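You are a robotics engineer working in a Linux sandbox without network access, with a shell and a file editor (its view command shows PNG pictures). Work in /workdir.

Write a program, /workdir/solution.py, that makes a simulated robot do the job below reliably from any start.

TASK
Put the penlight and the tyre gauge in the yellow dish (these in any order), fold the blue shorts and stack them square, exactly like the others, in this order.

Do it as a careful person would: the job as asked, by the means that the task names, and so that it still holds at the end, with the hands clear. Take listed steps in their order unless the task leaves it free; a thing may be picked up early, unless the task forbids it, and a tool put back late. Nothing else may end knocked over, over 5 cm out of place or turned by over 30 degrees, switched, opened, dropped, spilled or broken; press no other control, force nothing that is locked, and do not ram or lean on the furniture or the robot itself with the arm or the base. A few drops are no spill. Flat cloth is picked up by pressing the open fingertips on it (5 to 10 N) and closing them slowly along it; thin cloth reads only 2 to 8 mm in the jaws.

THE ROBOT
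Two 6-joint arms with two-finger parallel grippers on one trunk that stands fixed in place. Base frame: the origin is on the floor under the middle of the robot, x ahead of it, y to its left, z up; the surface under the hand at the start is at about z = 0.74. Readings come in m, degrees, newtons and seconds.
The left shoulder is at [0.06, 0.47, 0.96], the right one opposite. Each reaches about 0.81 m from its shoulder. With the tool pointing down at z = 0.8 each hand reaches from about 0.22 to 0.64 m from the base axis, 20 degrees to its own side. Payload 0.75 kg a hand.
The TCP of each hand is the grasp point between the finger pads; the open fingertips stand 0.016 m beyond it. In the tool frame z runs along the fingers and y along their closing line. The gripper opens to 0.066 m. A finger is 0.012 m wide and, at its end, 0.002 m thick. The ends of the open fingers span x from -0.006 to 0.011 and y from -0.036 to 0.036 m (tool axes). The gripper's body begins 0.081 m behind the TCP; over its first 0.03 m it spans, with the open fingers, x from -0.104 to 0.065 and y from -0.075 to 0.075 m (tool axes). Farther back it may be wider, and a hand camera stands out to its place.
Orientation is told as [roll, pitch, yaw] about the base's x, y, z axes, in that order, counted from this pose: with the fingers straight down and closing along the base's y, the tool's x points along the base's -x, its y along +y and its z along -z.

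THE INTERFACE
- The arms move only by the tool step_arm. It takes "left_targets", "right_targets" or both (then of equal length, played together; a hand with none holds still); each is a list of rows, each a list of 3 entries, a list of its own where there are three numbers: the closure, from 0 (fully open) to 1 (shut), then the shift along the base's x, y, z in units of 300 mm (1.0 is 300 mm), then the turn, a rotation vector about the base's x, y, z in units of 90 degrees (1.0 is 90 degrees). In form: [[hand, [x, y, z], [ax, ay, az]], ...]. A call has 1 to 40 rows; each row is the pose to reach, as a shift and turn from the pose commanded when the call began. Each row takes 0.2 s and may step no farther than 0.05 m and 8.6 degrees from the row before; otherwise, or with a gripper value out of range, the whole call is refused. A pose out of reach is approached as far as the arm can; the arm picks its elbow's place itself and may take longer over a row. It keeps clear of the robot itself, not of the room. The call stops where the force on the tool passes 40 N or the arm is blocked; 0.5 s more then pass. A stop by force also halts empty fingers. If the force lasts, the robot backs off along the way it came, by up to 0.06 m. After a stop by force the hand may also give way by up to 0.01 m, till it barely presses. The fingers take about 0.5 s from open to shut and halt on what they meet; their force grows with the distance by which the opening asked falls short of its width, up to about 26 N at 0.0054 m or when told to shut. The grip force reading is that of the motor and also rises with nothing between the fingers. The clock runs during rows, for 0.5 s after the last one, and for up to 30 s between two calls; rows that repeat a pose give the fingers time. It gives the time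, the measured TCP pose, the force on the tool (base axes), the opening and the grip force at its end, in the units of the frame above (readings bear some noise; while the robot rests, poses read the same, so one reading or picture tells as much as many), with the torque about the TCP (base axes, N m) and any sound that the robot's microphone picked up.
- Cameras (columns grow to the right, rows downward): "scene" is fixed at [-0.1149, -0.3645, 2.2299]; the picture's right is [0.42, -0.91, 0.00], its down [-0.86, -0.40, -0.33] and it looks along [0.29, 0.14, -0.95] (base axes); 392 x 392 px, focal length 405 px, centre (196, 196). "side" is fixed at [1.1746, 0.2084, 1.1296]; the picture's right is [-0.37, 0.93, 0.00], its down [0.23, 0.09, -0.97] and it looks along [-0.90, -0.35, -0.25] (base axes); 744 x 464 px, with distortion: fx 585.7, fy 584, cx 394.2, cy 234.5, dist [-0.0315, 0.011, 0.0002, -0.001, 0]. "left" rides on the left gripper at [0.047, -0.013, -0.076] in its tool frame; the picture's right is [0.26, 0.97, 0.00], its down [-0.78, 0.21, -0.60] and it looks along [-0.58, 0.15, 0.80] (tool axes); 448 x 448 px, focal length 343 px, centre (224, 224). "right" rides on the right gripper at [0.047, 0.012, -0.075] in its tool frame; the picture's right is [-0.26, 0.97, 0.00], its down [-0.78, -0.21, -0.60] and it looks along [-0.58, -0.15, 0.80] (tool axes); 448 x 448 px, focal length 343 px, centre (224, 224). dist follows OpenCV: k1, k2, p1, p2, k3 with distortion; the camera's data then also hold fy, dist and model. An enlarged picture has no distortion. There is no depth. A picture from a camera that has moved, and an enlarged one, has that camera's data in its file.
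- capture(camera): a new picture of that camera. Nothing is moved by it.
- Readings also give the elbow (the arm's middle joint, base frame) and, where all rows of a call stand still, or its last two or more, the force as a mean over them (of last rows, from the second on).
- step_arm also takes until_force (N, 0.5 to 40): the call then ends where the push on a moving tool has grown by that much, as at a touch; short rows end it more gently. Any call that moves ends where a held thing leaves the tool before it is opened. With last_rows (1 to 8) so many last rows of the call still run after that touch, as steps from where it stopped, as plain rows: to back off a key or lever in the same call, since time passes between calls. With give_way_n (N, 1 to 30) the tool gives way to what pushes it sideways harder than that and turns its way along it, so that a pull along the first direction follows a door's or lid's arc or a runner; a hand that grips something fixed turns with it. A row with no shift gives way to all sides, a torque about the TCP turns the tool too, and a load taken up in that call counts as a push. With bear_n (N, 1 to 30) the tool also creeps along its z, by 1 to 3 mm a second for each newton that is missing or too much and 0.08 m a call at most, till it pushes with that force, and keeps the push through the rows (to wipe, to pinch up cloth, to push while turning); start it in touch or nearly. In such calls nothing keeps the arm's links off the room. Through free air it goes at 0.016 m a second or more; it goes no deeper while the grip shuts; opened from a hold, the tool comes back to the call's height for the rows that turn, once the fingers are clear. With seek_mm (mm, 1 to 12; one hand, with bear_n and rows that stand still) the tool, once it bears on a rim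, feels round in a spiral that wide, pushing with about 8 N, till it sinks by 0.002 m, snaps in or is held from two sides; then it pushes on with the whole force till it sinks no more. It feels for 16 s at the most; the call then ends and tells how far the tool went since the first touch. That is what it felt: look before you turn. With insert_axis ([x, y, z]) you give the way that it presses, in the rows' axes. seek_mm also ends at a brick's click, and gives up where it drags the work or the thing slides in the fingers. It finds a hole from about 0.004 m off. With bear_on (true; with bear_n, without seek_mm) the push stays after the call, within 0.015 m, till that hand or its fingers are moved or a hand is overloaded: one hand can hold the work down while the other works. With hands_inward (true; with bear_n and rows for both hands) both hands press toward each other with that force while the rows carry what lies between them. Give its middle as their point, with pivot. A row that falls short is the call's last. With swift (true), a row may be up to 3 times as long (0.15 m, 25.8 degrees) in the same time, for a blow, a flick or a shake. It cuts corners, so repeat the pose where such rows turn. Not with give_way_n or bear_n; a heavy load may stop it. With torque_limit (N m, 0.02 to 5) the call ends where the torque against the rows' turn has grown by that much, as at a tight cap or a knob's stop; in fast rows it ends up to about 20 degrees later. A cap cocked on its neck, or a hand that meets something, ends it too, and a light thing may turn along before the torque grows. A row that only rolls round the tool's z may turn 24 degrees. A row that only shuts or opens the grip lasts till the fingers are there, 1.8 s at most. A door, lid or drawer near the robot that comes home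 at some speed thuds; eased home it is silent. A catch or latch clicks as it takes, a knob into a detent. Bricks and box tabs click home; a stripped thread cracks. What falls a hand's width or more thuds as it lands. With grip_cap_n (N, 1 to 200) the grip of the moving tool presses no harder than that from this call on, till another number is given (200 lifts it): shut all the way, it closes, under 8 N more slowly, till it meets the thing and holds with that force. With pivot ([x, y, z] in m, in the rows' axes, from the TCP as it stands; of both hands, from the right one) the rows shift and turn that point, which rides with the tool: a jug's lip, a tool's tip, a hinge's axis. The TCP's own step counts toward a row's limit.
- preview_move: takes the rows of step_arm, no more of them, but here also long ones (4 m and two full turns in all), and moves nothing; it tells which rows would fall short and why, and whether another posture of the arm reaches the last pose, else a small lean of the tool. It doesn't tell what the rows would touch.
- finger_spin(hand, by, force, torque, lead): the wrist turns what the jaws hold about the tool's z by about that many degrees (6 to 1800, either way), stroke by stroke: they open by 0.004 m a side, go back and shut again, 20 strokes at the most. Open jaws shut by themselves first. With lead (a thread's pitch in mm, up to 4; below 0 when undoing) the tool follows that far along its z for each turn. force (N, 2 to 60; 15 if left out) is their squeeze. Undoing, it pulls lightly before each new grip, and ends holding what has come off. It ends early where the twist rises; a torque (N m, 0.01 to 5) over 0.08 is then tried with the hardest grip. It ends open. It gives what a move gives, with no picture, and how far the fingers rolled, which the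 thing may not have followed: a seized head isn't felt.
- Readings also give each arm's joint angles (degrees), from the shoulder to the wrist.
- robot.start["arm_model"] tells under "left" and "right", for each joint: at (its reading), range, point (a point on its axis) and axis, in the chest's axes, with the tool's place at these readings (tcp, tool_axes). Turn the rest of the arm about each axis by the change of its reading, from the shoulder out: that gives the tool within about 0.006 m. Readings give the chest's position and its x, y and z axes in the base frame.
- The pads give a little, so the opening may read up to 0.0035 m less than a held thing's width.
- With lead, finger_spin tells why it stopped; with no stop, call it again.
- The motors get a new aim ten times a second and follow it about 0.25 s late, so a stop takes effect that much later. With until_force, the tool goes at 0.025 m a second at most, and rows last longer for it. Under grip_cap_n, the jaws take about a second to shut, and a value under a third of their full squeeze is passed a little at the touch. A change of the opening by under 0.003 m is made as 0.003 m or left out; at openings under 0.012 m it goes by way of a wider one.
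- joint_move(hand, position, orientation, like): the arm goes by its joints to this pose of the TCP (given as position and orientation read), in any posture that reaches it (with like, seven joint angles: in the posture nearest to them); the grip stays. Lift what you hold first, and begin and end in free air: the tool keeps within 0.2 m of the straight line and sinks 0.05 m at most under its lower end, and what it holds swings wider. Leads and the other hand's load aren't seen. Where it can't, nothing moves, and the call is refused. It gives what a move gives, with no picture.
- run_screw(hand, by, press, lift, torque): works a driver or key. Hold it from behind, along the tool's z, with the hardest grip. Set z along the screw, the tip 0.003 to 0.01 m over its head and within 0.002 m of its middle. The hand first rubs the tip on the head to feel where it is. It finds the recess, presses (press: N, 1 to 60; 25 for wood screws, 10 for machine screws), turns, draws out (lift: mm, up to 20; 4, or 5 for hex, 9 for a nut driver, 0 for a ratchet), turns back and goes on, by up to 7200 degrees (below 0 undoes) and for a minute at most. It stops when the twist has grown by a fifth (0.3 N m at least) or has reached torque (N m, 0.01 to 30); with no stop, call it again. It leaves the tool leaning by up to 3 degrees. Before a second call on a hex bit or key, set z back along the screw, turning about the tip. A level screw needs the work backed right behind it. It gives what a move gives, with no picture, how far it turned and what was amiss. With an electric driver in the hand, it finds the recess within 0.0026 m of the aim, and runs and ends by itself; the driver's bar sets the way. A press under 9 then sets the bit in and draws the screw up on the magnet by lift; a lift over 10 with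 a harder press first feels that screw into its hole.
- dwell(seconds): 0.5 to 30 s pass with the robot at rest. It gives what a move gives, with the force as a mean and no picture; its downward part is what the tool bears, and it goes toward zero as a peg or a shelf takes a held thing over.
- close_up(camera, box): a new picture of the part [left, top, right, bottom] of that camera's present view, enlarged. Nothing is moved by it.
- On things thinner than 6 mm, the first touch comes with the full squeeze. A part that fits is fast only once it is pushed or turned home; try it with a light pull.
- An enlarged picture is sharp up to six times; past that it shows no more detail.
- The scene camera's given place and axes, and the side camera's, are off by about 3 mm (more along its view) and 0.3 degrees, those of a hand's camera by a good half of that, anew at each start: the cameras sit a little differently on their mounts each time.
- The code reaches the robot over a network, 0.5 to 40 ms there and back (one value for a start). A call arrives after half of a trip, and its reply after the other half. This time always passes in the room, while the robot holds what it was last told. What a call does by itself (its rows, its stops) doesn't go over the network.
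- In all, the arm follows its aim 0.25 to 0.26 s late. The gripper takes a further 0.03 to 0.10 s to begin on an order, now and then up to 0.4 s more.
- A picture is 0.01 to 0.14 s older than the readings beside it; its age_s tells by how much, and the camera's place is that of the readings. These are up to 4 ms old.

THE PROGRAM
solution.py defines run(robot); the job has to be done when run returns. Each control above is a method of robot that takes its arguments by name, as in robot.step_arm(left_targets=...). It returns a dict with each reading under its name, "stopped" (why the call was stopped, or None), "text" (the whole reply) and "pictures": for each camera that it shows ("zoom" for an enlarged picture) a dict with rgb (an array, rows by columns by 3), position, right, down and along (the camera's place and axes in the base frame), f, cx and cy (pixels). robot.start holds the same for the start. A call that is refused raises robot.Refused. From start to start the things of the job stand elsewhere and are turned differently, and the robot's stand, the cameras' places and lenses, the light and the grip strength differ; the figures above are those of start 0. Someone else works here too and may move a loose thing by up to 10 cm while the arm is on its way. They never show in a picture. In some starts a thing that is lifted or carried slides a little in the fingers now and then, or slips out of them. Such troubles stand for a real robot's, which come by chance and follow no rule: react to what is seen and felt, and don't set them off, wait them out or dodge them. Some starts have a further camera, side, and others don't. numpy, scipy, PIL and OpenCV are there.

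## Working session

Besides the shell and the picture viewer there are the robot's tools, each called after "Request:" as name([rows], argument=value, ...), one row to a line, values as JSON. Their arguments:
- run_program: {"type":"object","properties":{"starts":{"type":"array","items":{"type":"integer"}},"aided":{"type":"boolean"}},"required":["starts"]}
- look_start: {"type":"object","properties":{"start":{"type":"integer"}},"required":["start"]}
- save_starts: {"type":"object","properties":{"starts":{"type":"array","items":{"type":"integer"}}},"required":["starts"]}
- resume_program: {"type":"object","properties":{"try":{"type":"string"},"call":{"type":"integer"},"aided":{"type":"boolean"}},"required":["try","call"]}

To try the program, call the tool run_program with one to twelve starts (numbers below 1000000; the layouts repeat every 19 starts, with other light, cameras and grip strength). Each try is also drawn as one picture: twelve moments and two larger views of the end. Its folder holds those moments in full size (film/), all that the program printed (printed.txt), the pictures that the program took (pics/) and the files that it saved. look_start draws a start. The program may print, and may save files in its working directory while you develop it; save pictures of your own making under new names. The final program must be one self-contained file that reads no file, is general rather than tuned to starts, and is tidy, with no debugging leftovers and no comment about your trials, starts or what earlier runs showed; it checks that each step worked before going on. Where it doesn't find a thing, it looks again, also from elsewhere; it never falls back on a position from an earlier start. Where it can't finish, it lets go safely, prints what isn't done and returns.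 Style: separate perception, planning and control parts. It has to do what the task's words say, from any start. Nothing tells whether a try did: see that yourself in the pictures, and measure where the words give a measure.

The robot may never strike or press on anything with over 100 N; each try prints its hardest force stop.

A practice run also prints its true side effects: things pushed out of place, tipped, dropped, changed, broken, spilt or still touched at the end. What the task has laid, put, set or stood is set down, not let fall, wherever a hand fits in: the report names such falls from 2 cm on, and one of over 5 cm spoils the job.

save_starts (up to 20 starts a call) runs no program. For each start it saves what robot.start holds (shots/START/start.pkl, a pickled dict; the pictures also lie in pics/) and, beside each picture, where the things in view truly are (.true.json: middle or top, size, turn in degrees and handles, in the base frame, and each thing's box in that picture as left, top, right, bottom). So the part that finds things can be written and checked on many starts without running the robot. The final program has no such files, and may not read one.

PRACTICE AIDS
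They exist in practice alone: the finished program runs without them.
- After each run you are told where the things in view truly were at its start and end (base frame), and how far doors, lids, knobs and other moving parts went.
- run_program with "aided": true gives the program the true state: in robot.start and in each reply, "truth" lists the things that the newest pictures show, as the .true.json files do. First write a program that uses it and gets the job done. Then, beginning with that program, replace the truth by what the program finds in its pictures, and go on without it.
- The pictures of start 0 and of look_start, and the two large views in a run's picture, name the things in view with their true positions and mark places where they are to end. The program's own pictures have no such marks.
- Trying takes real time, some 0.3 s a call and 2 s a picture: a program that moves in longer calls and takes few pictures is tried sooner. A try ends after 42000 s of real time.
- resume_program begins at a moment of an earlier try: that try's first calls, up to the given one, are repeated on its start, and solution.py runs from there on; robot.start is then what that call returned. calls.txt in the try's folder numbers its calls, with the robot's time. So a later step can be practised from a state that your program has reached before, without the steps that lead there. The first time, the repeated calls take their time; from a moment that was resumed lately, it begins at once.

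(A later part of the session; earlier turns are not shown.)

```bash
cd /workdir && cat src/d_things.py src/b_qcloth.py
```

```text
# ----------------------------------------------------------------------------
# The job: finding things, and the rigid ones
# ----------------------------------------------------------------------------

class Workplace:
    """The robot at the table, and where things were last seen."""

    def __init__(self, robot):
        self.arms = Arms(robot)
        self.hands = Hands(self.arms)
        self.arms.park()
        self.cameras = Cameras(robot, self.arms)
        self.survey = self.cameras.overview()
        self.top, self.warmth = table_patch(self.survey)
        xs, ys = self.survey.points[self.top].T
        near = np.percentile(xs, 0.2) + 0.005
        self.table = Table(near, left=np.percentile(ys, 99.8), right=np.percentile(ys, 0.2), front=max(near + 0.025, 0.26))
        self.last_seen = {}
        self.tray = None
        self.pile = None

    def on_table(self, view):
        return self.survey.sample(self.top, view.behind(self.survey.z))

    def look_for(self, name):
        """Finds a small thing, first where it was last and then all over the table."""
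        patch = largest_patch(self.survey.coloured(LOOKS[name].colour) & self.top)
        hint = self.last_seen.get(name, self.survey.points[patch].mean(axis=0) if patch.any() else None)
        tiles = [(self.table.near + x, self.table.left - y) for x in (0.2, 0.55) for y in (0.3, 0.7, 1.1)]
        looks = [(self.look_from_above, hint, 0.16), (self.look_by_hand, hint, 0.2)] if hint is not None else []
        looks += [(look, tile, 0.3) for look in (self.look_from_above, self.look_by_hand) for tile in tiles]
        for look, centre, half in looks:
            box = look(name, centre, half)
            if box:
                self.last_seen[name] = box.frame.origin
                return box
        raise Setback(f"the {name} is not to be seen")

    def look_from_above(self, name, centre, half):
        self.arms.park()
        view = self.cameras.top_view(centre, half, TABLE + LOOKS[name].height)
        return find_thing(view, name, self.on_table(view))

    def look_by_hand(self, name, centre, half):
        view = self.view_by_hand(centre, half, TABLE + LOOKS[name].height)
        return find_thing(view, name, self.on_table(view))

    def view_by_hand(self, centre, half, z):
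        hand = "left" if centre[1] > 0 else "right"
        position = at((np.clip(centre[0], 0.28, 0.42), centre[1]), TABLE + 0.12 + half)
        self.arms.park([other for other in HANDS if other != hand])
        self.arms.travel({hand: Goal(position, tool_axes(0.0, 18.0, 180.0), 0.0)})
        return self.cameras.hand_view(hand, centre, half, z, half / 150)

    def look_at_tray(self):
        """Finds the tray: where it is expected, or else as the largest grey patch on the left."""
        self.arms.park()
        for search in (self.tray is None, True):
            if search:
                view = self.cameras.overview()
                grey = view.grown(self.top & view.seen & (view.warmth() < 0.6 * self.warmth), -0.04)
                grey = largest_patch(grey & (view.points[..., 1] > self.table.left - 0.6))
                if not grey.any():
                    continue
            centre = view.points[grey].mean(axis=0) if search else self.tray.frame.origin
            view = self.cameras.top_view(centre, 0.27, TABLE + TRAY_HEIGHT)
            box = find_tray(view, self.warmth, self.on_table(view), self.tray)
            if box:
                self.tray = box
                return box
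        raise Setback("the tray is not to be seen")

    def look_at_pile(self, expected=None):
        """Finds the pile: where it is expected, or else as the largest blue patch that is not in the tray."""
        self.arms.park()
        expected = expected or self.pile
        if expected:
            centre = expected.world(PILE_MIDDLE)
        else:
            view = self.cameras.overview()
            patch = largest_patch(view.coloured("blue") & self.top & ~view.within(self.tray.frame.origin, 0.22))
            if view.area(patch) < 0.02:
                raise Setback("the pile is not to be seen")
            centre = view.points[patch].mean(axis=0)
        view = self.cameras.top_view(centre, 0.27, PILE_TOP)
        mask = largest_patch(view.coloured("blue") & view.grown(self.on_table(view), 0.06) & view.within(centre, 0.26))
        face = view.top_face(mask, PILE_TOP - TABLE - 0.01)
        angle = expected.angle if expected else 0.0
        frame, misfit = fit_garment(view, face, FOLDED, (angle - 20, angle, angle + 20))
        if misfit > 0.02:
            raise Setback("the pile is not to be seen")
        self.pile, self.pile_view, self.pile_mask = frame, view, mask
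        return frame

    def ground(self, point):
        return PILE_TOP if self.pile_view.sample(self.pile_mask, point) else TABLE

    def beside_pile(self, view):
        """What shows of the shorts in a scene view; against the pile they do not."""
        pile = self.pile_view.sample(self.pile_view.grown(self.pile_mask, 0.004), view.behind(self.pile_view.z))
        return view.coloured("blue") & ~pile

    def look_at_shorts(self, centre, half=0.33, z=TABLE + 0.01, cell=0.002):
        self.arms.park()
        view = self.cameras.top_view(centre, half, z, cell)
        cloth = largest_patch(self.beside_pile(view) & view.grown(self.on_table(view), 0.01))
        if view.area(cloth) < 0.01:
            raise Setback("the shorts are not where they should be")
        return view, cloth

    def find_shorts(self):
        """The middle of the shorts, wherever they lie on the table."""
        self.arms.park()
        for _ in range(2):
            view = self.cameras.overview()
            cloth = largest_patch(view.grown(self.beside_pile(view) & self.top, -0.01))
            if view.area(cloth) > 0.004:
                return view.points[cloth].mean(axis=0)
        raise Setback("the shorts are not to be seen")


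class Tidier:
    """Puts the small things in the dish and shifts the tray."""

    def __init__(self, workplace):
        self.workplace = workplace
        self.arms, self.hands, self.cameras = workplace.arms, workplace.hands, workplace.cameras

    def put_in_dish(self, name, other):
        """Works on until the thing is seen in the dish; the left hand passes on what the right cannot reach."""
        for _ in range(8):
            thing, dish, neighbour = map(self.workplace.look_for, (name, "dish", other))
            if lies_in(thing, dish):
                return
            hand = picking_hand(thing)
            if thing.frame.origin[0] < PLATFORM_EDGE + 0.055:
                self.hands.push(hand, *raking(thing.frame.origin), tips_first=False)
            elif self.pick_up(hand, name, thing.frame):
                relay = relay_place(self.workplace.table, self.workplace.tray, neighbour)
                if hand == "left":
                    self.set_down(hand, relay)
                else:
                    self.lay_in(dish, place_in_dish(dish, neighbour), relay)
            self.workplace.last_seen[name] = self.arms.position(hand)[:2]
        raise Setback(f"the {name} does not get into the dish")

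    def pick_up(self, hand, name, frame):
        ground = self.workplace.ground(frame.origin)
        for _ in range(3):
            self.hands.hover({hand: Pinch(at(frame.origin, ground), frame.angle + 90, 0.052, 45)}, height=0.06, setback=0.025)
            seen = find_thing(self.cameras.hand_view(hand, frame.origin, 0.16, ground + LOOKS[name].height), name)
            if seen is None:
                return False
            moved = distance(seen.frame.origin, frame.origin) > 0.022 or abs(wrapped(seen.frame.angle - frame.angle, 180)) > 12
            frame = seen.frame
            if not moved:
                break
        if not moved and self.hands.lower(hand, at(frame.origin, ground)) < 0.012:
            self.hands.shut([hand])
            if self.hands.holds_thing(hand):
                self.arms.shift({hand: 0.05 * UP}, step=0.025)
                if self.hands.holds_thing(hand):
                    return True
        self.hands.let_go(hand)
        return False

    def carry(self, hand, frame, height=0.045):
        """Carries the held thing low over the table to a place, and tells whether it is still held."""
        arms, point = self.arms, at(frame.origin, TABLE + height)
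        options = pinch_options(hand, point, frame.angle + 90, 0, tilt=tilt_of(arms.axes(hand)))
        axes = arms.orient({hand: point}, {hand: options})[hand]
        goal = Goal(point - FINGERTIP * axes[:, 2], axes)
        points = way_past(self.workplace.tray, arms.aim[hand].position, goal.position)
        poses = poses_along(hand, arms.aim[hand], goal, points, TABLE + 0.05 + FINGERTIP)
        if arms.move(*({hand: pose} for pose in poses)) and self.hands.holds_thing(hand):
            return True
        if self.hands.holds_thing(hand):
            self.hands.lower(hand, at(arms.position(hand), TABLE + 0.004))
        self.hands.let_go(hand)
        return False

    def set_down(self, hand, frame):
        if self.carry(hand, frame):
            self.hands.lower(hand, at(frame.origin, TABLE + 0.003))
            self.hands.let_go(hand, 0.025)

    def lay_in(self, dish, offset, relay):
        """Lays the held thing in the dish, or back on the table if the dish has gone."""
        for _ in range(3):
            if not self.carry("right", Frame(dish.frame.world(offset), dish.frame.angle), 0.088):
                return
            view = self.cameras.hand_view("right", dish.frame.origin, 0.15, TABLE + LOOKS["dish"].height, 0.0015, True)
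            frame = refind_dish(view, dish)
            if frame is None:
                break
            along, across = dish.frame.local(frame.origin)
            if abs(along) < 0.045 and abs(across) < 0.02:
                self.hands.lower("right", at(dish.frame.world(offset + (0, across)), TABLE + 0.009))
                return self.hands.let_go("right")
            dish = dish._replace(frame=frame)
        self.set_down("right", relay)

    def slide_tray(self, goal):
        """Slides the tray to a place by one of its walls."""
        arms, hands = self.arms, self.hands
        for attempt in range(5):
            tray = self.workplace.look_at_tray()
            if distance(tray.frame.origin, goal.origin) < 0.02 + 0.005 * attempt and abs(tray.frame.angle - goal.angle) < 18:
                return
            hold, line = tray_hold(tray, goal)
            wall = at(tray.frame.world(hold), TABLE + TRAY_HEIGHT - 0.018)
            hands.hover({"left": Pinch(wall, tray.frame.angle + line, 0.036 + 0.007 * attempt, 0)}, height=0.06)
            if hands.lower("left", wall) < 0.01:
                hands.shut(["left"])
                if arms.opening("left") > EMPTY:
                    hands.slide("left", at(goal.world(hold) - wall[:2], 0.003), goal.angle - tray.frame.angle)
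                    self.workplace.tray = tray._replace(frame=goal)
            hands.let_go("left", 0.025)
        raise Setback("the tray does not slide to its place")

    def slide_pile(self, goal, tolerance):
        """Drags the pile to a place with a fingertip."""
        dish = self.workplace.look_for("dish")
        for _ in range(6):
            if pile_offset(self.workplace.pile, goal) < tolerance:
                return
            self.hands.drag("right", [at(point, PILE_TOP) for point in plan_drag(self.workplace.pile, goal, dish)])
            self.workplace.look_at_pile(goal)
        raise Setback("the pile does not slide to its place")

    def push_stack(self, goal):
        """Pushes the pile by its sides, which leaves what lies on top alone, and learns where they touch the fingers."""
        workplace, dish, play = self.workplace, self.workplace.look_for("dish"), {}
        for _ in range(16):
            push = plan_push(workplace.pile, goal, dish)
            if push is None:
                break
            end = push.start + (push.length + play.get(push.side, -0.008)) * push.way
            reached = self.hands.push(push.hand, at(push.start - PUSH_RUN_UP * push.way, PUSH_HEIGHT), at(end, PUSH_HEIGHT))
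            pile = workplace.look_at_pile(Frame(workplace.pile.origin + push.length * push.way, workplace.pile.angle))
            moved = (pile.world(push.hold) - push.start) @ push.way
            play[push.side] = np.clip((reached[:2] - push.start) @ push.way - moved, -0.02, 0.02)
        if not lies_near(workplace.pile, goal, 0.04, 25):
            raise Setback("the pile does not get back to its place")


Tip = namedtuple("Tip", "point inward sharpness")


def inward_at(view, cloth, point, radius):
    return unit(view.points[cloth & view.within(point, radius)].mean(axis=0) - point)


def cloth_tips(view, cloth, bare, radius=0.022):
    """Corners of the cloth's silhouette that stand out over bare ground."""
    size = int(radius / view.cell)
    disk = cv2.getStructuringElement(cv2.MORPH_ELLIPSE, (2 * size + 1,) * 2).astype(np.float32)
    cloth = view.grown(view.grown(cloth, -0.003), 0.003)
    share = cv2.filter2D((bare & ~cloth).astype(np.float32), -1, disk / disk.sum())
    share *= cloth & ~ndimage.binary_erosion(cloth)
    peaks = (share > 0.53) & (share < 0.8) & (share == ndimage.maximum_filter(share, 2 * size))
    return [Tip(point, inward_at(view, cloth, point, radius), sharpness)
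            for point, sharpness in zip(view.points[peaks], share[peaks])]


def tip_near(view, point, radius=0.03):
    """The cloth's corner close to where it is expected, or None."""
    cloth = view.coloured("blue")
    tips = cloth_tips(view, cloth, view.seen, 0.016)
    tips = [tip for tip in tips if distance(tip.point, point) < radius]
    return max(tips, key=lambda tip: tip.sharpness - 4 * distance(tip.point, point), default=None)


def farthest_tip(view, cloth, way):
    """Where the cloth's silhouette reaches farthest in a direction, or None if there is none."""
    cloth = view.grown(largest_patch(view.grown(cloth, -0.003)), 0.003)
    point = max(view.points[cloth], key=lambda point: point @ way, default=None)
    return None if point is None else Tip(point, inward_at(view, cloth, point, 0.025), 1.0)


def run_end(view, mask, start, way, longest):
    """How far a patch goes on from a point in it."""
    steps = np.arange(0, longest, view.cell)
    inside = view.sample(mask, start + steps[:, None] * way)
    return longest if inside.all() else steps[np.argmin(inside)]


def inner_hem_corners(view, cloth, guess):
    """The corners of the left and right leg beside the gap between them, or None."""
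    brightness = view.channels[2]
    size = int(0.014 / view.cell) | 1
    cloth = cloth & (brightness > 0.68 * ndimage.grey_closing(brightness, (size, size)))
    cloth = view.grown(view.grown(cloth, -0.003), 0.003)
    local = guess.local(view.points)
    across = cv2.morphologyEx(cloth.astype(np.uint8), cv2.MORPH_CLOSE, np.ones((int(0.08 / view.cell) | 1, 1), np.uint8),
                              borderType=cv2.BORDER_CONSTANT, borderValue=0) > 0
    gap = across & ~cloth & view.seen & (np.abs(local) < (0.14, 0.1)).all(axis=-1)
    labels, count = ndimage.label(ndimage.binary_dilation(gap))
    patches = [gap & (labels == label) for label in range(1, count + 1)]
    gap = max(patches, key=lambda patch: np.ptp(local[patch][:, 0]), default=None)
    if gap is None or np.ptp(local[gap][:, 0]) < 0.015:
        return None
    points = local[gap]
    end = points[:, 0].max()
    mouth = points[np.abs(points[:, 0] - max(end - 0.018, points[:, 0].min())) < 0.004]
    corners = []
    for side, edge in ((1, mouth[:, 1].max()), (-1, mouth[:, 1].min())):
        start = guess.world((mouth[0, 0], edge + side * 0.013))
        corners.append(guess.world((mouth[0, 0] + run_end(view, cloth, start, direction(guess.angle), 0.06), edge)))
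    return np.array(corners)


def edge_point(view, mask, frame, start, angle, longest=0.3):
    """Where a patch ends on the way from a point of a frame along one of its headings."""
    start, way = frame.world(start), direction(frame.angle + angle)
    return start + way * run_end(view, mask, start, way, longest)


def fit_garment(view, mask, outline, angles, hidden=None):
    """Fits an outline to a patch of cloth, trying it at several headings."""
    centre = view.points[mask].mean(axis=0)
    middle = along_outline(outline).mean(axis=0)
    return fit_outline(view, mask, outline, [Frame(Frame(centre, angle).world(-middle), angle) for angle in angles], hidden)


def measure_strip(view, cloth):
    """The frame of the halved shorts, from the waist end of their fold, and how well they match their outline."""
    frame, misfit = fit_garment(view, cloth, HALVED, (-90,))
    first, last = (edge_point(view, cloth, frame, (along, 0.12), -90) for along in (0.04, 0.23))
    frame = Frame(first, heading(last - first))
    waist = frame.local(edge_point(view, cloth, frame, (0.06, 0.09), 180))[0]
    return Frame(frame.world((waist, 0)), frame.angle), misfit


def strip_edge(view, cloth, strip, along, side):
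    """How far from the strip's fold its outer edge (side 1) or its inner edge (side -1) lies."""
    return strip.local(edge_point(view, cloth, strip, (along, 0.13), 90 * side))[1]


def measure_pack(view, cloth, hidden, angle):
    """The tightest rectangle round the twice folded shorts, and how well they match their outline."""
    points, boxes = view.points[view.grown(view.grown(cloth, -0.004), 0.004)], []
    for frame in (Frame(np.zeros(2), angle + turn) for turn in np.arange(-7, 7.1, 0.5)):
        local = frame.local(points)
        low, high = local.min(axis=0), local.max(axis=0)
        boxes.append(Box(Frame(frame.world((low + high) / 2), frame.angle), *(high - low)))
    return min(boxes, key=lambda box: box.length + box.width), fit_garment(view, cloth, FOLDED, (angle,), hidden)[1]


def measure_stack(view):
    """The rectangle round the pile and all that lies on it."""
    cloth = view.grown(largest_patch(view.grown(view.coloured("blue"), -0.004)), 0.004)
    return view.box(view.top_face(cloth, PILE_TOP - TABLE - 0.01))
```

```bash
cd /workdir && cat src/a_geometry.py src/a_plans.py
```

```text
"""Puts the penlight and the tyre gauge in the dish, then folds the shorts onto their pile."""
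import itertools
import re
from collections import namedtuple

import cv2
import numpy as np
from scipy import ndimage, optimize
from scipy.spatial.transform import Rotation

# ----------------------------------------------------------------------------
# Geometry
# ----------------------------------------------------------------------------

TABLE = 0.74
HANDS = ("left", "right")
SIDE = {"left": 1.0, "right": -1.0}
OTHER = {"left": "right", "right": "left"}
SHOULDER = {"left": np.array([0.06, 0.47, 0.96]), "right": np.array([0.06, -0.47, 0.96])}
UPPER_ARM, FOREARM, WRIST = 0.306, 0.300, 0.200
FINGERTIP = 0.016
FULL_OPENING = 0.066
DOWN = np.diag([-1.0, 1.0, -1.0])
UP = np.array([0.0, 0.0, 1.0])

# Folded shorts, from the corner where both folds meet; the waistband lies ahead and the legs' ends to the right.
FOLDED = np.array([(0, 0), (0.272, 0), (0.272, -0.19), (0.198, -0.21), (0.198, -0.30), (0.04, -0.285), (0, -0.267)])
PILE_MIDDLE = np.array([0.14, -0.142])
PILE_TOP = TABLE + 0.032
LENGTH = 0.455
# Shorts halved lengthwise, from the waist end of the fold.
HALVED = np.array([(0, 0), (0.465, 0), (0.47, 0.275), (0.36, 0.28), (0.16, 0.245), (0.05, 0.19), (0, 0.185)])


class Setback(Exception):
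    """A step could not be done as planned."""


def unit(vector):
    vector = np.asarray(vector, float)
    return vector / max(np.linalg.norm(vector), 1e-9)


def heading(vector):
    return float(np.degrees(np.arctan2(vector[1], vector[0])))


def direction(angle):
    return np.array([np.cos(np.radians(angle)), np.sin(np.radians(angle))])


def left_of(vector):
    return np.array([-vector[1], vector[0]])


def wrapped(angle, period=360.0):
    return (angle + period / 2) % period - period / 2


def distance(a, b):
    return float(np.linalg.norm(np.asarray(a)[:2] - np.asarray(b)[:2]))


def at(point, z):
    return np.array([point[0], point[1], z], float)


def bearing(hand, point):
    """Direction in which the arm points when it reaches for this point."""
    return heading(np.asarray(point)[:2] - SHOULDER[hand][:2])


class Frame(namedtuple("Frame", "origin angle")):
    """A place and heading on the table; local points are (ahead, to the left)."""

    def world(self, points):
        ahead = direction(self.angle)
        return np.asarray(self.origin) + np.asarray(points, float) @ np.array([ahead, left_of(ahead)])

    def local(self, points):
        ahead = direction(self.angle)
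        return (np.asarray(points, float)[..., :2] - self.origin) @ np.array([ahead, left_of(ahead)]).T


Box = namedtuple("Box", "frame length width")


def frame_between(points):
    """The frame midway between a left and a right point, headed across the line that joins them."""
    left, right = (points[hand][:2] for hand in HANDS)
    return Frame((left + right) / 2, heading(left - right) - 90)


def along_outline(corners, spacing=0.006):
    """Points at even spacing round a polygon."""
    return np.vstack([np.linspace(a, b, max(int(distance(a, b) / spacing), 1), endpoint=False)
                      for a, b in zip(corners, np.roll(corners, -1, axis=0))])


def rectangle(length, width):
    return np.array([(-1, -1), (1, -1), (1, 1), (-1, 1)]) * (length / 2, width / 2)


def tool_axes(yaw, tilt=0.0, towards=0.0):
    """Tool turned by yaw, whose fingers then lean by tilt towards a heading. Takes arrays."""
    yaw, tilt, towards = np.radians(np.broadcast_arrays(yaw, tilt, towards))
    zero = np.zeros_like(yaw, float)
    lean = Rotation.from_rotvec(np.stack([tilt * np.sin(towards), -tilt * np.cos(towards), zero], -1))
    turn = Rotation.from_rotvec(np.stack([zero, zero, yaw], -1))
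    return (lean * turn).as_matrix() @ DOWN


def yaw_of(axes):
    """The tool's turn about the vertical, apart from its lean."""
    _, _, z, w = Rotation.from_matrix(axes @ DOWN).as_quat()
    return wrapped(2 * np.degrees(np.arctan2(z, w)))


def tilt_of(axes):
    """How far the tool leans about its closing line."""
    return -np.degrees(np.arcsin(axes[2, 0]))


def hinge_of(axes):
    """The level direction across the closing line."""
    hinge = np.cross(axes[..., 1], UP)
    return hinge / np.linalg.norm(hinge, axis=-1, keepdims=True)


def rolled_about_tips(position, axes, angle):
    """The tool's pose after one fingertip has been raised and the other lowered."""
    rolled = Rotation.from_rotvec(np.radians(angle) * hinge_of(axes)).as_matrix() @ axes
    return position + FINGERTIP * (axes - rolled)[..., 2], rolled


def angle_between(axes, other):
    trace = np.sum(axes * other, axis=(-1, -2))
    return np.degrees(np.arccos(np.clip((trace - 1) / 2, -1, 1)))


# ----------------------------------------------------------------------------
# Planning: poses that the arms can take
# ----------------------------------------------------------------------------

Goal = namedtuple("Goal", "position axes closure", defaults=(None, None, None))
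Posture = namedtuple("Posture", "slack roll elbow wrist")

# Balls (x, y, z, radius in the tool frame) that enclose a gripper.
GRIPPER_BALLS = np.array([
    [0, 0, -0.01, 0.030], [0, 0, -0.05, 0.040], [0, 0.05, -0.095, 0.035], [0, -0.05, -0.095, 0.035],
    [0.04, 0, -0.095, 0.030], [-0.08, 0, -0.11, 0.040], [0, 0, -0.14, 0.050], [0, 0, -0.20, 0.050]])
BODY_CORNERS = np.array([(x, y, -0.081) for x, y in ((-0.104, 0.03), (-0.104, -0.03), (0.065, 0), (0, 0.075), (0, -0.075))])
PLATFORM_EDGE = 0.185


def posture(hand, position, axes):
    """The arm's elbow and wrist at a tool pose, and how many degrees are left to its nearest limit."""
    wrist = np.asarray(position) - WRIST * axes[..., 2]
    offset = wrist - SHOULDER[hand]
    out, up = np.hypot(offset[..., 0], offset[..., 1]), offset[..., 2]
    stretch = np.hypot(out, up)
    cosine = (UPPER_ARM ** 2 + stretch ** 2 - FOREARM ** 2) / (2 * UPPER_ARM * stretch)
    upper = np.arctan2(out, up) - np.arccos(np.clip(cosine, -1, 1))
    fore = np.arctan2(out - UPPER_ARM * np.sin(upper), up - UPPER_ARM * np.cos(upper))
    radial = offset * [1, 1, 0] / out[..., None]
    across = np.cross(UP, radial)
    along = radial * np.sin(fore)[..., None] + UP * np.cos(fore)[..., None]
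    local = np.stack([np.cross(across, along), across, along], -2) @ axes
    bend = np.degrees(np.arccos(np.clip(local[..., 2, 2], -1, 1)))
    twist = np.degrees(np.arctan2(local[..., 1, 2], local[..., 0, 2]))
    roll = np.degrees(np.arctan2(local[..., 2, 1], -local[..., 2, 0]))
    shoulder = np.degrees(upper) - 11.3
    slack = np.min([(0.603 - stretch) / 0.002, 70 - shoulder, 175 - np.degrees(fore) + shoulder,
                    126 - bend, bend - 12, 110 - np.abs(twist), 168 - np.abs(roll)], axis=0)
    elbow = SHOULDER[hand] + UPPER_ARM * (radial * np.sin(upper)[..., None] + UP * np.cos(upper)[..., None])
    return Posture(slack, roll, elbow, wrist)


def arm_balls(hand, position, axes):
    _, _, elbow, wrist = posture(hand, position, axes)
    centres = [position + axes @ ball[:3] for ball in GRIPPER_BALLS]
    centres += [wrist + share * (elbow - wrist) for share in (0.2, 0.4, 0.6, 0.8)]
    return np.stack(centres, -2), np.append(GRIPPER_BALLS[:, 3], [0.045] * 4)


def clearance(left_position, left_axes, right_position, right_axes):
    """Free space between the arms, for each left orientation (rows) and each right one (columns)."""
    left, radii = arm_balls("left", left_position, left_axes)
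    right, _ = arm_balls("right", right_position, right_axes)
    gaps = np.linalg.norm(left[:, None, :, None] - right[None, :, None, :], axis=-1)
    return (gaps - radii[:, None] - radii).min(axis=(2, 3))


SHARES = (0.2, 0.4, 0.6, 0.8)
LEANS = np.array([(0, 0)] + [(tilt, towards) for tilt in range(5, 120, 5) for towards in range(0, 360, 15)], float)


def blend(start, end, share):
    """The pose a share of the way between two others."""
    turn = Rotation.from_matrix(end.axes @ start.axes.T).as_rotvec()
    return Goal(start.position + share * (end.position - start.position),
                Rotation.from_rotvec(share * turn).as_matrix() @ start.axes)


def carry_options(hand, position, yaw, lean=(0.0, 0.0), before=None):
    """Orientations that reach a position in free air, with their costs."""
    turns = np.repeat([0.0, -15, 15, -35, 35], len(LEANS))
    leans = np.tile(LEANS, (5, 1))
    axes = tool_axes(yaw + turns, leans[:, 0], leans[:, 1])
    wanted = tool_axes(yaw, *lean)
    cost = angle_between(axes, wanted) + 0.5 * np.abs(turns)
    slack = posture(hand, position, axes).slack
    cost += 2.0 * np.clip(7 - slack, 0, None)
    if before is not None:
        cost += 0.25 * angle_between(axes, before.axes)
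        on_the_way = [posture(hand, *blend(before, Goal(position, axes), share)[:2]).slack for share in SHARES]
        cost += 1.5 * np.clip(4 - np.min(on_the_way, axis=0), 0, 20)
    usable = (slack > 1) & (lowest_body_height(position, axes) > TABLE + 0.012)
    return axes[usable], cost[usable]


def body_corners(position, axes):
    """Corners of the gripper's body where it begins, behind the fingers."""
    return np.asarray(position)[..., None, :] + BODY_CORNERS @ np.swapaxes(axes, -1, -2)


def lowest_body_height(position, axes):
    return body_corners(position, axes)[..., 2].min(axis=-1)


def pinch_options(hand, point, line, freedom, later_turn=0.0, tilt=0.0):
    """Orientations with level fingertips on a point, closing within freedom of a line, with their costs."""
    turns, flips, tilts = (grid.ravel() for grid in np.meshgrid(
        np.arange(-freedom, freedom + 1, 5.0), (0.0, 180.0), np.arange(-48, 49, 4.0)))
    yaws = line - 90 + turns + flips
    axes = tool_axes(yaws, tilts, yaws)
    tcp = np.asarray(point) - FINGERTIP * axes[..., 2]
    slack = np.min([posture(hand, tcp + rise * UP, axes).slack for rise in (-0.035, 0.07)], axis=0)
    cost = np.abs(turns) + 0.5 * np.abs(tilts - tilt) + 0.05 * np.abs(wrapped(yaws - bearing(hand, point)))
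    rolled = [posture(hand, *rolled_about_tips(tcp - 0.02 * UP, axes, angle)).slack for angle in (-6, 6)]
    cost += 1.5 * np.clip(8 - slack, 0, None) + np.clip(2 - np.min(rolled, axis=0), 0, None)
    room = body_corners(tcp, axes)[..., 0].min(axis=-1) - PLATFORM_EDGE
    cost += 600 * np.clip(0.008 - room, 0, None) + 100 * (room < 0)
    usable = (slack > 1) & (lowest_body_height(tcp, axes) > point[2] + 0.012)
    usable &= np.abs(posture(hand, tcp, axes).roll - later_turn) < 165
    return axes[usable], cost[usable]


def path_options(hand, points, way=None):
    """Orientations in which the fingertips can follow a path, with their costs; to push, they point the way."""
    leans = LEANS[LEANS[:, 0] <= 55]
    axes = tool_axes(np.mean([bearing(hand, point) for point in points]), leans[:, 0], leans[:, 1])
    tools = [point - FINGERTIP * axes[..., 2] for point in points]
    slack = np.min([posture(hand, tool + rise * UP, axes).slack for tool in tools for rise in (-0.02, 0.06)], axis=0)
    room = np.min([body_corners(tool, axes)[..., 0].min(axis=-1) for tool in tools], axis=0) - PLATFORM_EDGE
    body = body_corners(tools[0], axes) - points[0]
    usable = (slack > 1) & (room > 0) & (body[..., 2].min(axis=-1) > 0.012)
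    cost = leans[:, 0]
    if way is not None:
        lead = np.degrees(np.arctan2(axes[:, :2, 2] @ way, -axes[:, 2, 2]))
        usable &= (lead > 12) & (body[..., 2].min(axis=-1) > 0.03) & ((body[..., :2] @ way < 0) | (body[..., 2] > 0.075)).all(axis=-1)
        cost = 0.2 * cost + np.clip(30 - lead, 0, None)
    return axes[usable], (cost + 3 * np.clip(8 - slack, 0, None))[usable]


def choose_orientations(positions, options, gap=0.02):
    """The cheapest orientation for each hand, such that the arms keep apart."""
    for hand, (axes, _) in options.items():
        if not len(axes):
            raise Setback(f"the {hand} hand does not reach {np.round(positions[hand], 2)}")
    for stride in (1, 4, 16):
        best = {hand: np.argsort(cost)[:60 * stride:stride] for hand, (_, cost) in options.items()}
        left, right = (options[hand][0][best[hand]] for hand in HANDS)
        free = clearance(positions["left"], left, positions["right"], right)
        cost = options["left"][1][best["left"]][:, None] + options["right"][1][best["right"]]
        cost = cost + 400 * np.clip(2 * gap - free, 0, None) + np.where(free > gap, 0, np.inf)
        if np.isfinite(cost.min()):
            row, column = np.unravel_index(np.argmin(cost), cost.shape)
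            return {"left": left[row], "right": right[column]}
    raise Setback("the hands would meet")


def arc(hand, start, end, bulge=0.0):
    """Points on the way between two others, round the shoulder."""
    radii, bearings = ([measure(point) for point in (start, end)] for measure in (
        lambda point: distance(point, SHOULDER[hand]), lambda point: bearing(hand, point)))
    return [SHOULDER[hand][:2] + (np.interp(share, (0, 1), radii) + bulge * np.sin(np.pi * share))
            * direction(np.interp(share, (0, 1), bearings)) for share in SHARES]


def poses_along(hand, start, goal, points, height):
    """Poses that lead from one pose to another by way of points, at a height at least."""
    ends = (start, goal)
    bearings = [bearing(hand, pose.position) for pose in ends]
    rolls = [posture(hand, pose.position, pose.axes).roll for pose in ends]
    turn = wrapped(yaw_of(goal.axes) - yaw_of(start.axes))
    turn += 360 * np.round((bearings[1] - bearings[0] - rolls[1] + rolls[0] - turn) / 360)
    poses = []
    for share, point in zip(SHARES, points):
        position = at(point, max(height, np.interp(share, (0, 1), [pose.position[2] for pose in ends])))
        fingers = (1 - share) * start.axes[:, 2] + share * goal.axes[:, 2]
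        lean = (np.degrees(np.arctan2(np.linalg.norm(fingers[:2]), -fingers[2])), heading(fingers))
        axes, cost = carry_options(hand, position, yaw_of(start.axes) + share * turn, lean)
        if not len(axes):
            raise Setback(f"the {hand} hand finds no way to {np.round(goal.position, 2)}")
        poses.append(Goal(position, axes[np.argmin(cost)], goal.closure))
    return poses + [goal._replace(position=at(goal.position, max(goal.position[2], height - 0.05))), goal]


def free_ways(starts, goals):
    """Poses for each hand that has a goal, on a way that keeps clear of the other hand."""
    choices = []
    for height, bulge in ((0.16, 0.0), (0.17, -0.08), (0.10, 0.03), (0.08, 0.08)):
        ways = {hand: poses_along(hand, starts[hand], goal, arc(hand, starts[hand].position, goal.position, bulge),
                                  TABLE + height) for hand, goal in goals.items()}
        waypoints = [dict(zip(ways, poses)) for poses in zip(*ways.values())]
        pairs = [[{**starts, **waypoint}[hand] for hand in HANDS] for waypoint in waypoints]
        choices.append((min(clearance(left.position, left.axes[None], right.position, right.axes[None]).item()
                            for left, right in pairs), waypoints))
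< truncated lines 320-350 >
....0)


def raking(point):
    """The path that rakes a thing out from under the robot's platform."""
    return at(point - (0.03, 0), TABLE + 0.006), at((0.265, point[1]), TABLE + 0.006)


def way_past(tray, start, end):
    """Points on the straight way between two others, drawn towards the robot where the tray stands in it."""
    points = [(start + share * (end - start))[:2] for share in SHARES]
    for point in points:
        while touches(tray, point, 0.05) and point[0] > 0.25:
            point[0] -= 0.01
    return points


def tray_aside(table, tray):
    """The nearest place for the tray that leaves room for the shorts and keeps them in the left hand's reach."""
    rim = Frame(np.zeros(2), tray.frame.angle).world(along_outline(rectangle(tray.length, tray.width), 0.02))
    steps = np.stack(np.meshgrid(np.arange(0, 0.36, 0.01), np.arange(0, 0.36, 0.01)), -1).reshape(-1, 2)
    places = tray.frame.origin + steps
    x, y = np.moveaxis(places[:, None] + rim, -1, 0)
    in_the_way = np.maximum(0.29 - y, np.minimum(0.43 - y, table.front + 0.33 - x)).max(axis=1)
    off_table = y.max(axis=1) - (table.left - 0.01)
    too_far = np.linalg.norm(places - SHOULDER["left"][:2], axis=1) - 0.725
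    cost = np.linalg.norm(steps, axis=1) + np.clip([5 * in_the_way, 20 * off_table, 20 * too_far], 0, None).sum(axis=0)
    return Frame(places[np.argmin(cost)], tray.frame.angle)


def tray_hold(tray, goal):
    """The place on a wall, and the heading across it, by which the tray slides to a goal with the least turning."""
    holds = [((-tray.length / 2, y), 0.0) for y in np.arange(-0.07, 0.071, 0.02)]
    holds += [((x, tray.width / 2), 90.0) for x in np.arange(-0.1, 0.101, 0.02)]
    across = left_of(unit(tray.frame.local(goal.origin)))

    def cost(hold):
        reach = max(distance(frame.world(hold[0]), SHOULDER["left"]) for frame in (tray.frame, goal))
        return abs(across @ hold[0]) + 0.2 * max(reach - 0.58, 0) + 5 * max(reach - 0.66, 0)

    return min(holds, key=cost)


def place_in_dish(dish, neighbour):
    """Where a thing goes in the dish's frame: beside its neighbour, if that lies there."""
    side = np.sign(dish.frame.local(neighbour.frame.origin)[1]) if lies_in(neighbour, dish) else 1.0
    return np.array([0.0, -0.017 * side])


# ----------------------------------------------------------------------------
# Planning: the cloth's way
# ----------------------------------------------------------------------------

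FAR_REACH = 0.71
# How far to the left the shorts' centre line lies while they are spread out.
FOLDING_LINE = 0.085


def leftmost_reach(x, reach=FAR_REACH):
    """How far to the left the right hand gets at this distance ahead."""
    return SHOULDER["right"][1] + np.sqrt(max(reach ** 2 - (x - SHOULDER["right"][0]) ** 2, 0))


def room_ahead(frame, half_span, reach):
    """How far ahead of a frame both hands get, side by side."""
    rooms = []
    for hand in HANDS:
        behind, aside = frame.local(SHOULDER[hand]) - (0, SIDE[hand] * half_span)
        rooms.append(behind + np.sqrt(max(reach ** 2 - aside ** 2, 0)))
    return min(rooms)


def reaching(hand, position, lean, twist=0.0):
    """A place for one hand, whose fingers lean the way the arm points."""
    return {hand: (position, bearing(hand, position) + twist, (lean, bearing(hand, position)))}


def two_handed(frame, half_span, stations, yaws, ground=TABLE):
    """Places for both hands, side by side, at stations (ahead, height) of a frame."""
    return [{hand: (at(frame.world((ahead, SIDE[hand] * half_span)), ground + height), yaws[hand] + frame.angle)
             for hand in HANDS} for ahead, height in stations]


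def likeliest_waist_end(tips, hold, shortest):
    """Of the corners on the table, one that stands out about a waistband's length from a hold, and that length."""
    lengths = [np.linalg.norm(at(tip.point, TABLE + 0.01) - hold) for tip in tips]
    choices = [(tip.sharpness + tip.point[0] - 2 * abs(length - 0.31), tip, length) for tip, length in zip(tips, lengths)
               if shortest < length < 0.365 and tip.point[0] > hold[0] + 0.04 and tip.point[1] < hold[1] + 0.01]
    return max(choices, key=lambda choice: choice[0], default=(0.0, None, 0.0))[1:]


def nearest_waist_ends(tips):
    """The nearest two corners that lie side by side a waistband's width apart, one for each hand, or None."""
    pairs = [{"left": left, "right": right} for left, right in itertools.permutations(tips, 2)
             if 0.28 < distance(left.point, right.point) < 0.41 and left.point[1] - right.point[1] > 0.25]
    return min(pairs, key=lambda pair: sum(tip.point[0] - 0.3 * tip.sharpness for tip in pair.values()), default=None)


def drawing_out(edge):
    """Stations that drag the lower edge of the hanging shorts away from the robot, to this distance ahead."""
    start = max(edge - 0.08, 0.245)
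    return [(start, LENGTH + 0.07), (start + 0.01, LENGTH - 0.01), (start + 0.12, LENGTH - 0.055), (edge + 0.275, 0.30)]


def outward_lay(hems, waist):
    """Stations that lay the shorts out between two distances ahead; what does not fit in between is laid in a pleat."""
    pleat = [(waist - 0.22, 0.21)] if waist - hems < LENGTH - 0.045 else []
    return drawing_out(hems) + pleat + [(waist - 0.035, 0.055), (waist, 0.035)]


def cross_fold(widths):
    """How far from the waist the fold runs, and its slant, such that the legs' ends come out as wide as the pile's."""
    slant = np.clip(min((0.305 - width) / (2 * (along - 0.27)) for along, width in widths.items()), 0, 0.085)
    return 0.262 - 0.06 * slant, slant


def inward_lay(drop, start):
    """Stations that brush the edge of hanging cloth over the ground and then draw it down towards the robot."""
    return [(start, drop + 0.07), (start - 0.015, drop + 0.015), (start - 0.09, drop - 0.03), (0.04, 0.06), (0.0, 0.03)]


def doubled_lay(start):
    """Like an inward lay, for shorts that hang from their cross fold: the shorter legs get a brushing of their own."""
    stations = inward_lay(0.265, start)
    touch = min(start - 0.115, 0.27)
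    return stations[:3] + [(touch, 0.2), (touch - 0.085, 0.17)] + stations[3:]


# A doubled lay so short that little slides over the pile's far edge.
PILE_LAY = [(0.34, 0.33), (0.33, 0.265), (0.25, 0.245), (0.225, 0.195), (0.16, 0.168), (0.04, 0.06), (0.0, 0.03)]


# ----------------------------------------------------------------------------
# Planning: the pile's way
# ----------------------------------------------------------------------------

# The pile slides like a body of this radius of gyration when it is pressed on top, and when it is pushed by a side.
DRAG_GYRATION, PUSH_GYRATION = 0.13, 0.11


def pile_offset(frame, goal):
    """How far the pile's outline is from where it should be."""
    return np.linalg.norm(frame.world(FOLDED) - goal.world(FOLDED), axis=1).max()


def lies_near(frame, goal, gap, turn):
    return distance(frame.world(PILE_MIDDLE), goal.world(PILE_MIDDLE)) < gap and abs(frame.angle - goal.angle) < turn


def pile_aside(table, pile, dish):
    """Where the pile leaves room for the shorts while they are spread out."""
    if pile.world(FOLDED)[:, 1].max() < FOLDING_LINE - 0.32:
        return pile
    behind_dish = dish.frame.origin[0] + dish.width / 2 + 0.035
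    return Frame(np.array([max(pile.origin[0], behind_dish), max(FOLDING_LINE - 0.35, table.right + 0.30)]), 0.0)


def stacking_place(table, dish):
    """Where both hands reach over the pile, clear of the dish."""
    best, outline = np.array([max(table.near - 0.015, 0.26), -0.025, 12.0]), along_outline(FOLDED, 0.015)
    changes = sorted(np.ndindex(16, 5, 3), key=lambda change: np.dot(change, (1, 0.8, 1)))
    places = [Frame(np.array([x, y]), angle) for x, y, angle in best + np.array(changes) * (0.01, 0.01, 4)]
    return next((place for place in places if not any(touches(dish, point, 0.015) for point in place.world(outline))), places[0])


def waiting_place(table, stacking, half_span):
    """Where the hands set the folded shorts down while the pile is fetched."""
    return Frame(np.array([max(table.near + 0.05, 0.265), stacking.origin[1] + 0.335 - half_span]), stacking.angle - 7)


def pile_motions(angle, holds, paths, dish, gyration):
    """While points of the pile follow paths: its last headings, how errors of heading grow, and how far it shoves the dish."""
    holds, paths = holds @ (1, 1j), paths @ (1, 1j)
    arms = holds - PILE_MIDDLE @ (1, 1j)
    angles, growth = [np.radians(angle) + np.zeros(len(holds))], 0.0
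    for step in np.diff(paths).T:
        moment = step * np.conj(arms * np.exp(1j * angles[-1])) / (gyration ** 2 + np.abs(arms) ** 2)
        angles.append(angles[-1] + moment.imag)
        growth = growth - moment.real
    angles = np.stack(angles, axis=1)
    rim = dish.frame.world(along_outline(rectangle(dish.length, dish.width), 0.05)) @ (1, 1j)
    local = (rim - paths[..., None]) * np.exp(-1j * angles[..., None]) + holds[:, None, None]
    overlap = np.minimum(local.real + 0.02, 0.175 - np.abs(local.imag + 0.15)).max(axis=-1)
    return np.degrees(angles[:, -1]), np.exp(growth), overlap


def plan_drag(frame, goal, dish):
    """The path for a fingertip on the pile that brings it closest to a goal, past the dish."""
    spots = [(x, y) for x in np.arange(0.035, 0.24, 0.025) for y in -np.arange(0.035, 0.26, 0.025) if x < 0.17 or y > -0.16]
    bends = [(0.5, 0.0)] + [(share, bulge) for share in (0.15, 0.5, 0.85) for bulge in (0.04, 0.08, 0.14)]
    holds = np.repeat(spots, len(bends), axis=0)
    shares, bulges = np.tile(bends, (len(spots), 1)).T[..., None]
    starts, ends = frame.world(holds), goal.world(holds)
    vias = starts + shares * (ends - starts) + bulges * (1, 0)
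    paths = np.concatenate([np.linspace(starts, vias, 10, endpoint=False, axis=1), np.linspace(vias, ends, 11, axis=1)], axis=1)
    angles, growth, overlap = pile_motions(frame.angle, holds, paths, dish, DRAG_GYRATION)
    shove = (overlap.max(axis=1) - overlap[:, [0, -1]].max(axis=1).clip(0, 0.02)).clip(0)
    reach = np.linalg.norm(paths - SHOULDER["right"][:2], axis=-1).max(axis=1)
    cost = np.abs(angles - goal.angle) + 2 * growth + 30 * bulges[:, 0] + 1500 * shove
    cost += 30 * (reach - 0.58).clip(0) + 3000 * (reach - FAR_REACH).clip(0)
    best = np.argmin(cost)
    return [starts[best], vias[best], ends[best]]


# The rectangle that the folded shorts have to fill, in the pile's frame.
STACK = Box(Frame(np.array([0.136, -0.153]), 0.0), 0.278, 0.314)


Push = namedtuple("Push", "hand side hold start way length")
# Places on the pile's sides, each with the heading that leads into the pile.
PUSH_SPOTS = ([(x, 0, -90) for x in np.arange(0.03, 0.24, 0.025)] + [(0, -y, 0) for y in np.arange(0.045, 0.23, 0.025)]
              + [(0.272, -y, 180) for y in (0.045, 0.095, 0.145)] + [(x, -0.29, 90) for x in (0.07, 0.1, 0.13, 0.16)])
PUSHES = np.array([(*spot, skew, length) for spot in PUSH_SPOTS for skew in (-15, 0, 15)
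                   for length in (0.008, 0.018, 0.035, 0.06, 0.1, 0.15)])
PUSH_RUN_UP = 0.035
PUSH_HEIGHT = TABLE + 0.016


def wrist_reach(hand, points, headings):
    """How far from the shoulder the wrist has to be for pushes with the fingers pointing their way."""
    offsets = (points - SHOULDER[hand][:2]) @ (1, 1j)
    leans = headings + wrapped(np.angle(offsets, deg=True) - headings).clip(-65, 65)
    return np.abs(offsets - 0.135 * np.exp(1j * np.radians(leans)))


def turned(points, angles):
    products = points @ (1, 1j) * np.exp(1j * np.radians(angles))
    return np.stack([products.real, products.imag], axis=-1)


def pile_misses(origins, angles, goal):
    """How badly poses of the pile miss a goal; what lies beyond it is hard to draw back."""
    offsets = origins + turned(PILE_MIDDLE, angles) - goal.world(PILE_MIDDLE)
    gaps = np.linalg.norm(offsets, axis=-1)
    return gaps + 3 * (gaps - 0.015).clip(0, 0.04) + offsets[..., 0].clip(0) + 0.002 * np.abs(angles - goal.angle)


def first_push(frame, goal, dish, barred, depth=8, breadth=80):
    """Searches for a series of pushes that takes the pile to a goal past the dish, and gives the first one's number or -1."""
    origins, angles, costs, firsts = frame.origin[None], np.array([frame.angle]), np.zeros(1), None
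    ranking = [(pile_misses(*frame, goal) - 0.003, -1)]
    for _ in range(depth):
        states, moves = (grid.ravel() for grid in np.indices((len(angles), len(PUSHES))))
        holds, (sides, skews, lengths) = PUSHES[moves, :2], PUSHES[moves, 2:].T
        headings = angles[states] + sides + skews
        starts, ways = origins[states] + turned(holds, angles[states]), direction(headings).T
        run_ups, ends = starts - PUSH_RUN_UP * ways, starts + lengths[:, None] * ways
        reach = np.min([np.maximum(wrist_reach(hand, run_ups, headings), wrist_reach(hand, ends, headings)) for hand in HANDS], axis=0)
        angles, _, overlap = pile_motions(angles[states], holds, np.linspace(starts, ends, 5, axis=1), dish, PUSH_GYRATION)
        origins, firsts = ends - turned(holds, angles), moves if firsts is None else firsts[states]
        misses = pile_misses(origins, angles, goal)
        costs = costs[states] + 0.003 + 0.03 * misses + 0.00005 * np.abs(skews) + 0.3 * (reach - 0.57).clip(0)
        costs += 3 * (overlap[:, 1:].max(axis=1) + 0.12 * lengths - overlap[:, 0].clip(0.016)).clip(0)
        blocked = (np.abs(dish.frame.local(run_ups)) < np.array([dish.length, dish.width]) / 2 + 0.025).all(axis=1)
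        blocked |= (reach > 0.585) | (run_ups[:, 0] - 0.03 * ways[:, 0] < PLATFORM_EDGE + 0.06)
        blocked |= origins[:, 0] < min(frame.origin[0], 0.26) - 0.02
        costs += 10 * (blocked | np.isin(firsts, barred))
        order = np.argsort(costs + misses)
        ranking.append(((costs + misses)[order[0]], firsts[order[0]]))
        cells = np.rint(np.column_stack([origins[order] / 0.035, angles[order] / 10])) @ (1, 1e3, 1e6)
        kept = order[np.sort(np.unique(cells, return_index=True)[1])[:breadth]]
        origins, angles, costs, firsts = origins[kept], angles[kept], costs[kept], firsts[kept]
    return min(ranking)[1]


def plan_push(frame, goal, dish):
    """The next push towards a goal that a hand can make, or None if there is none or no need of one."""
    if lies_near(frame, goal, 0.02, 11):
        return None
    barred = []
    for _ in range(25):
        barred.append(first_push(frame, goal, dish, barred))
        if barred[-1] < 0:
            break
        x, y, side, skew, length = PUSHES[barred[-1]]
        start, way = frame.world((x, y)), direction(frame.angle + side + skew)
        path = [at(start + step * way, PUSH_HEIGHT) for step in (-PUSH_RUN_UP, length)]
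        costs = {hand: path_options(hand, path, way)[1].min(initial=np.inf) for hand in HANDS}
        hand = min(costs, key=costs.get)
        if np.isfinite(costs[hand]):
            return Push(hand, side, np.array([x, y]), start, way, length)
    return None
```

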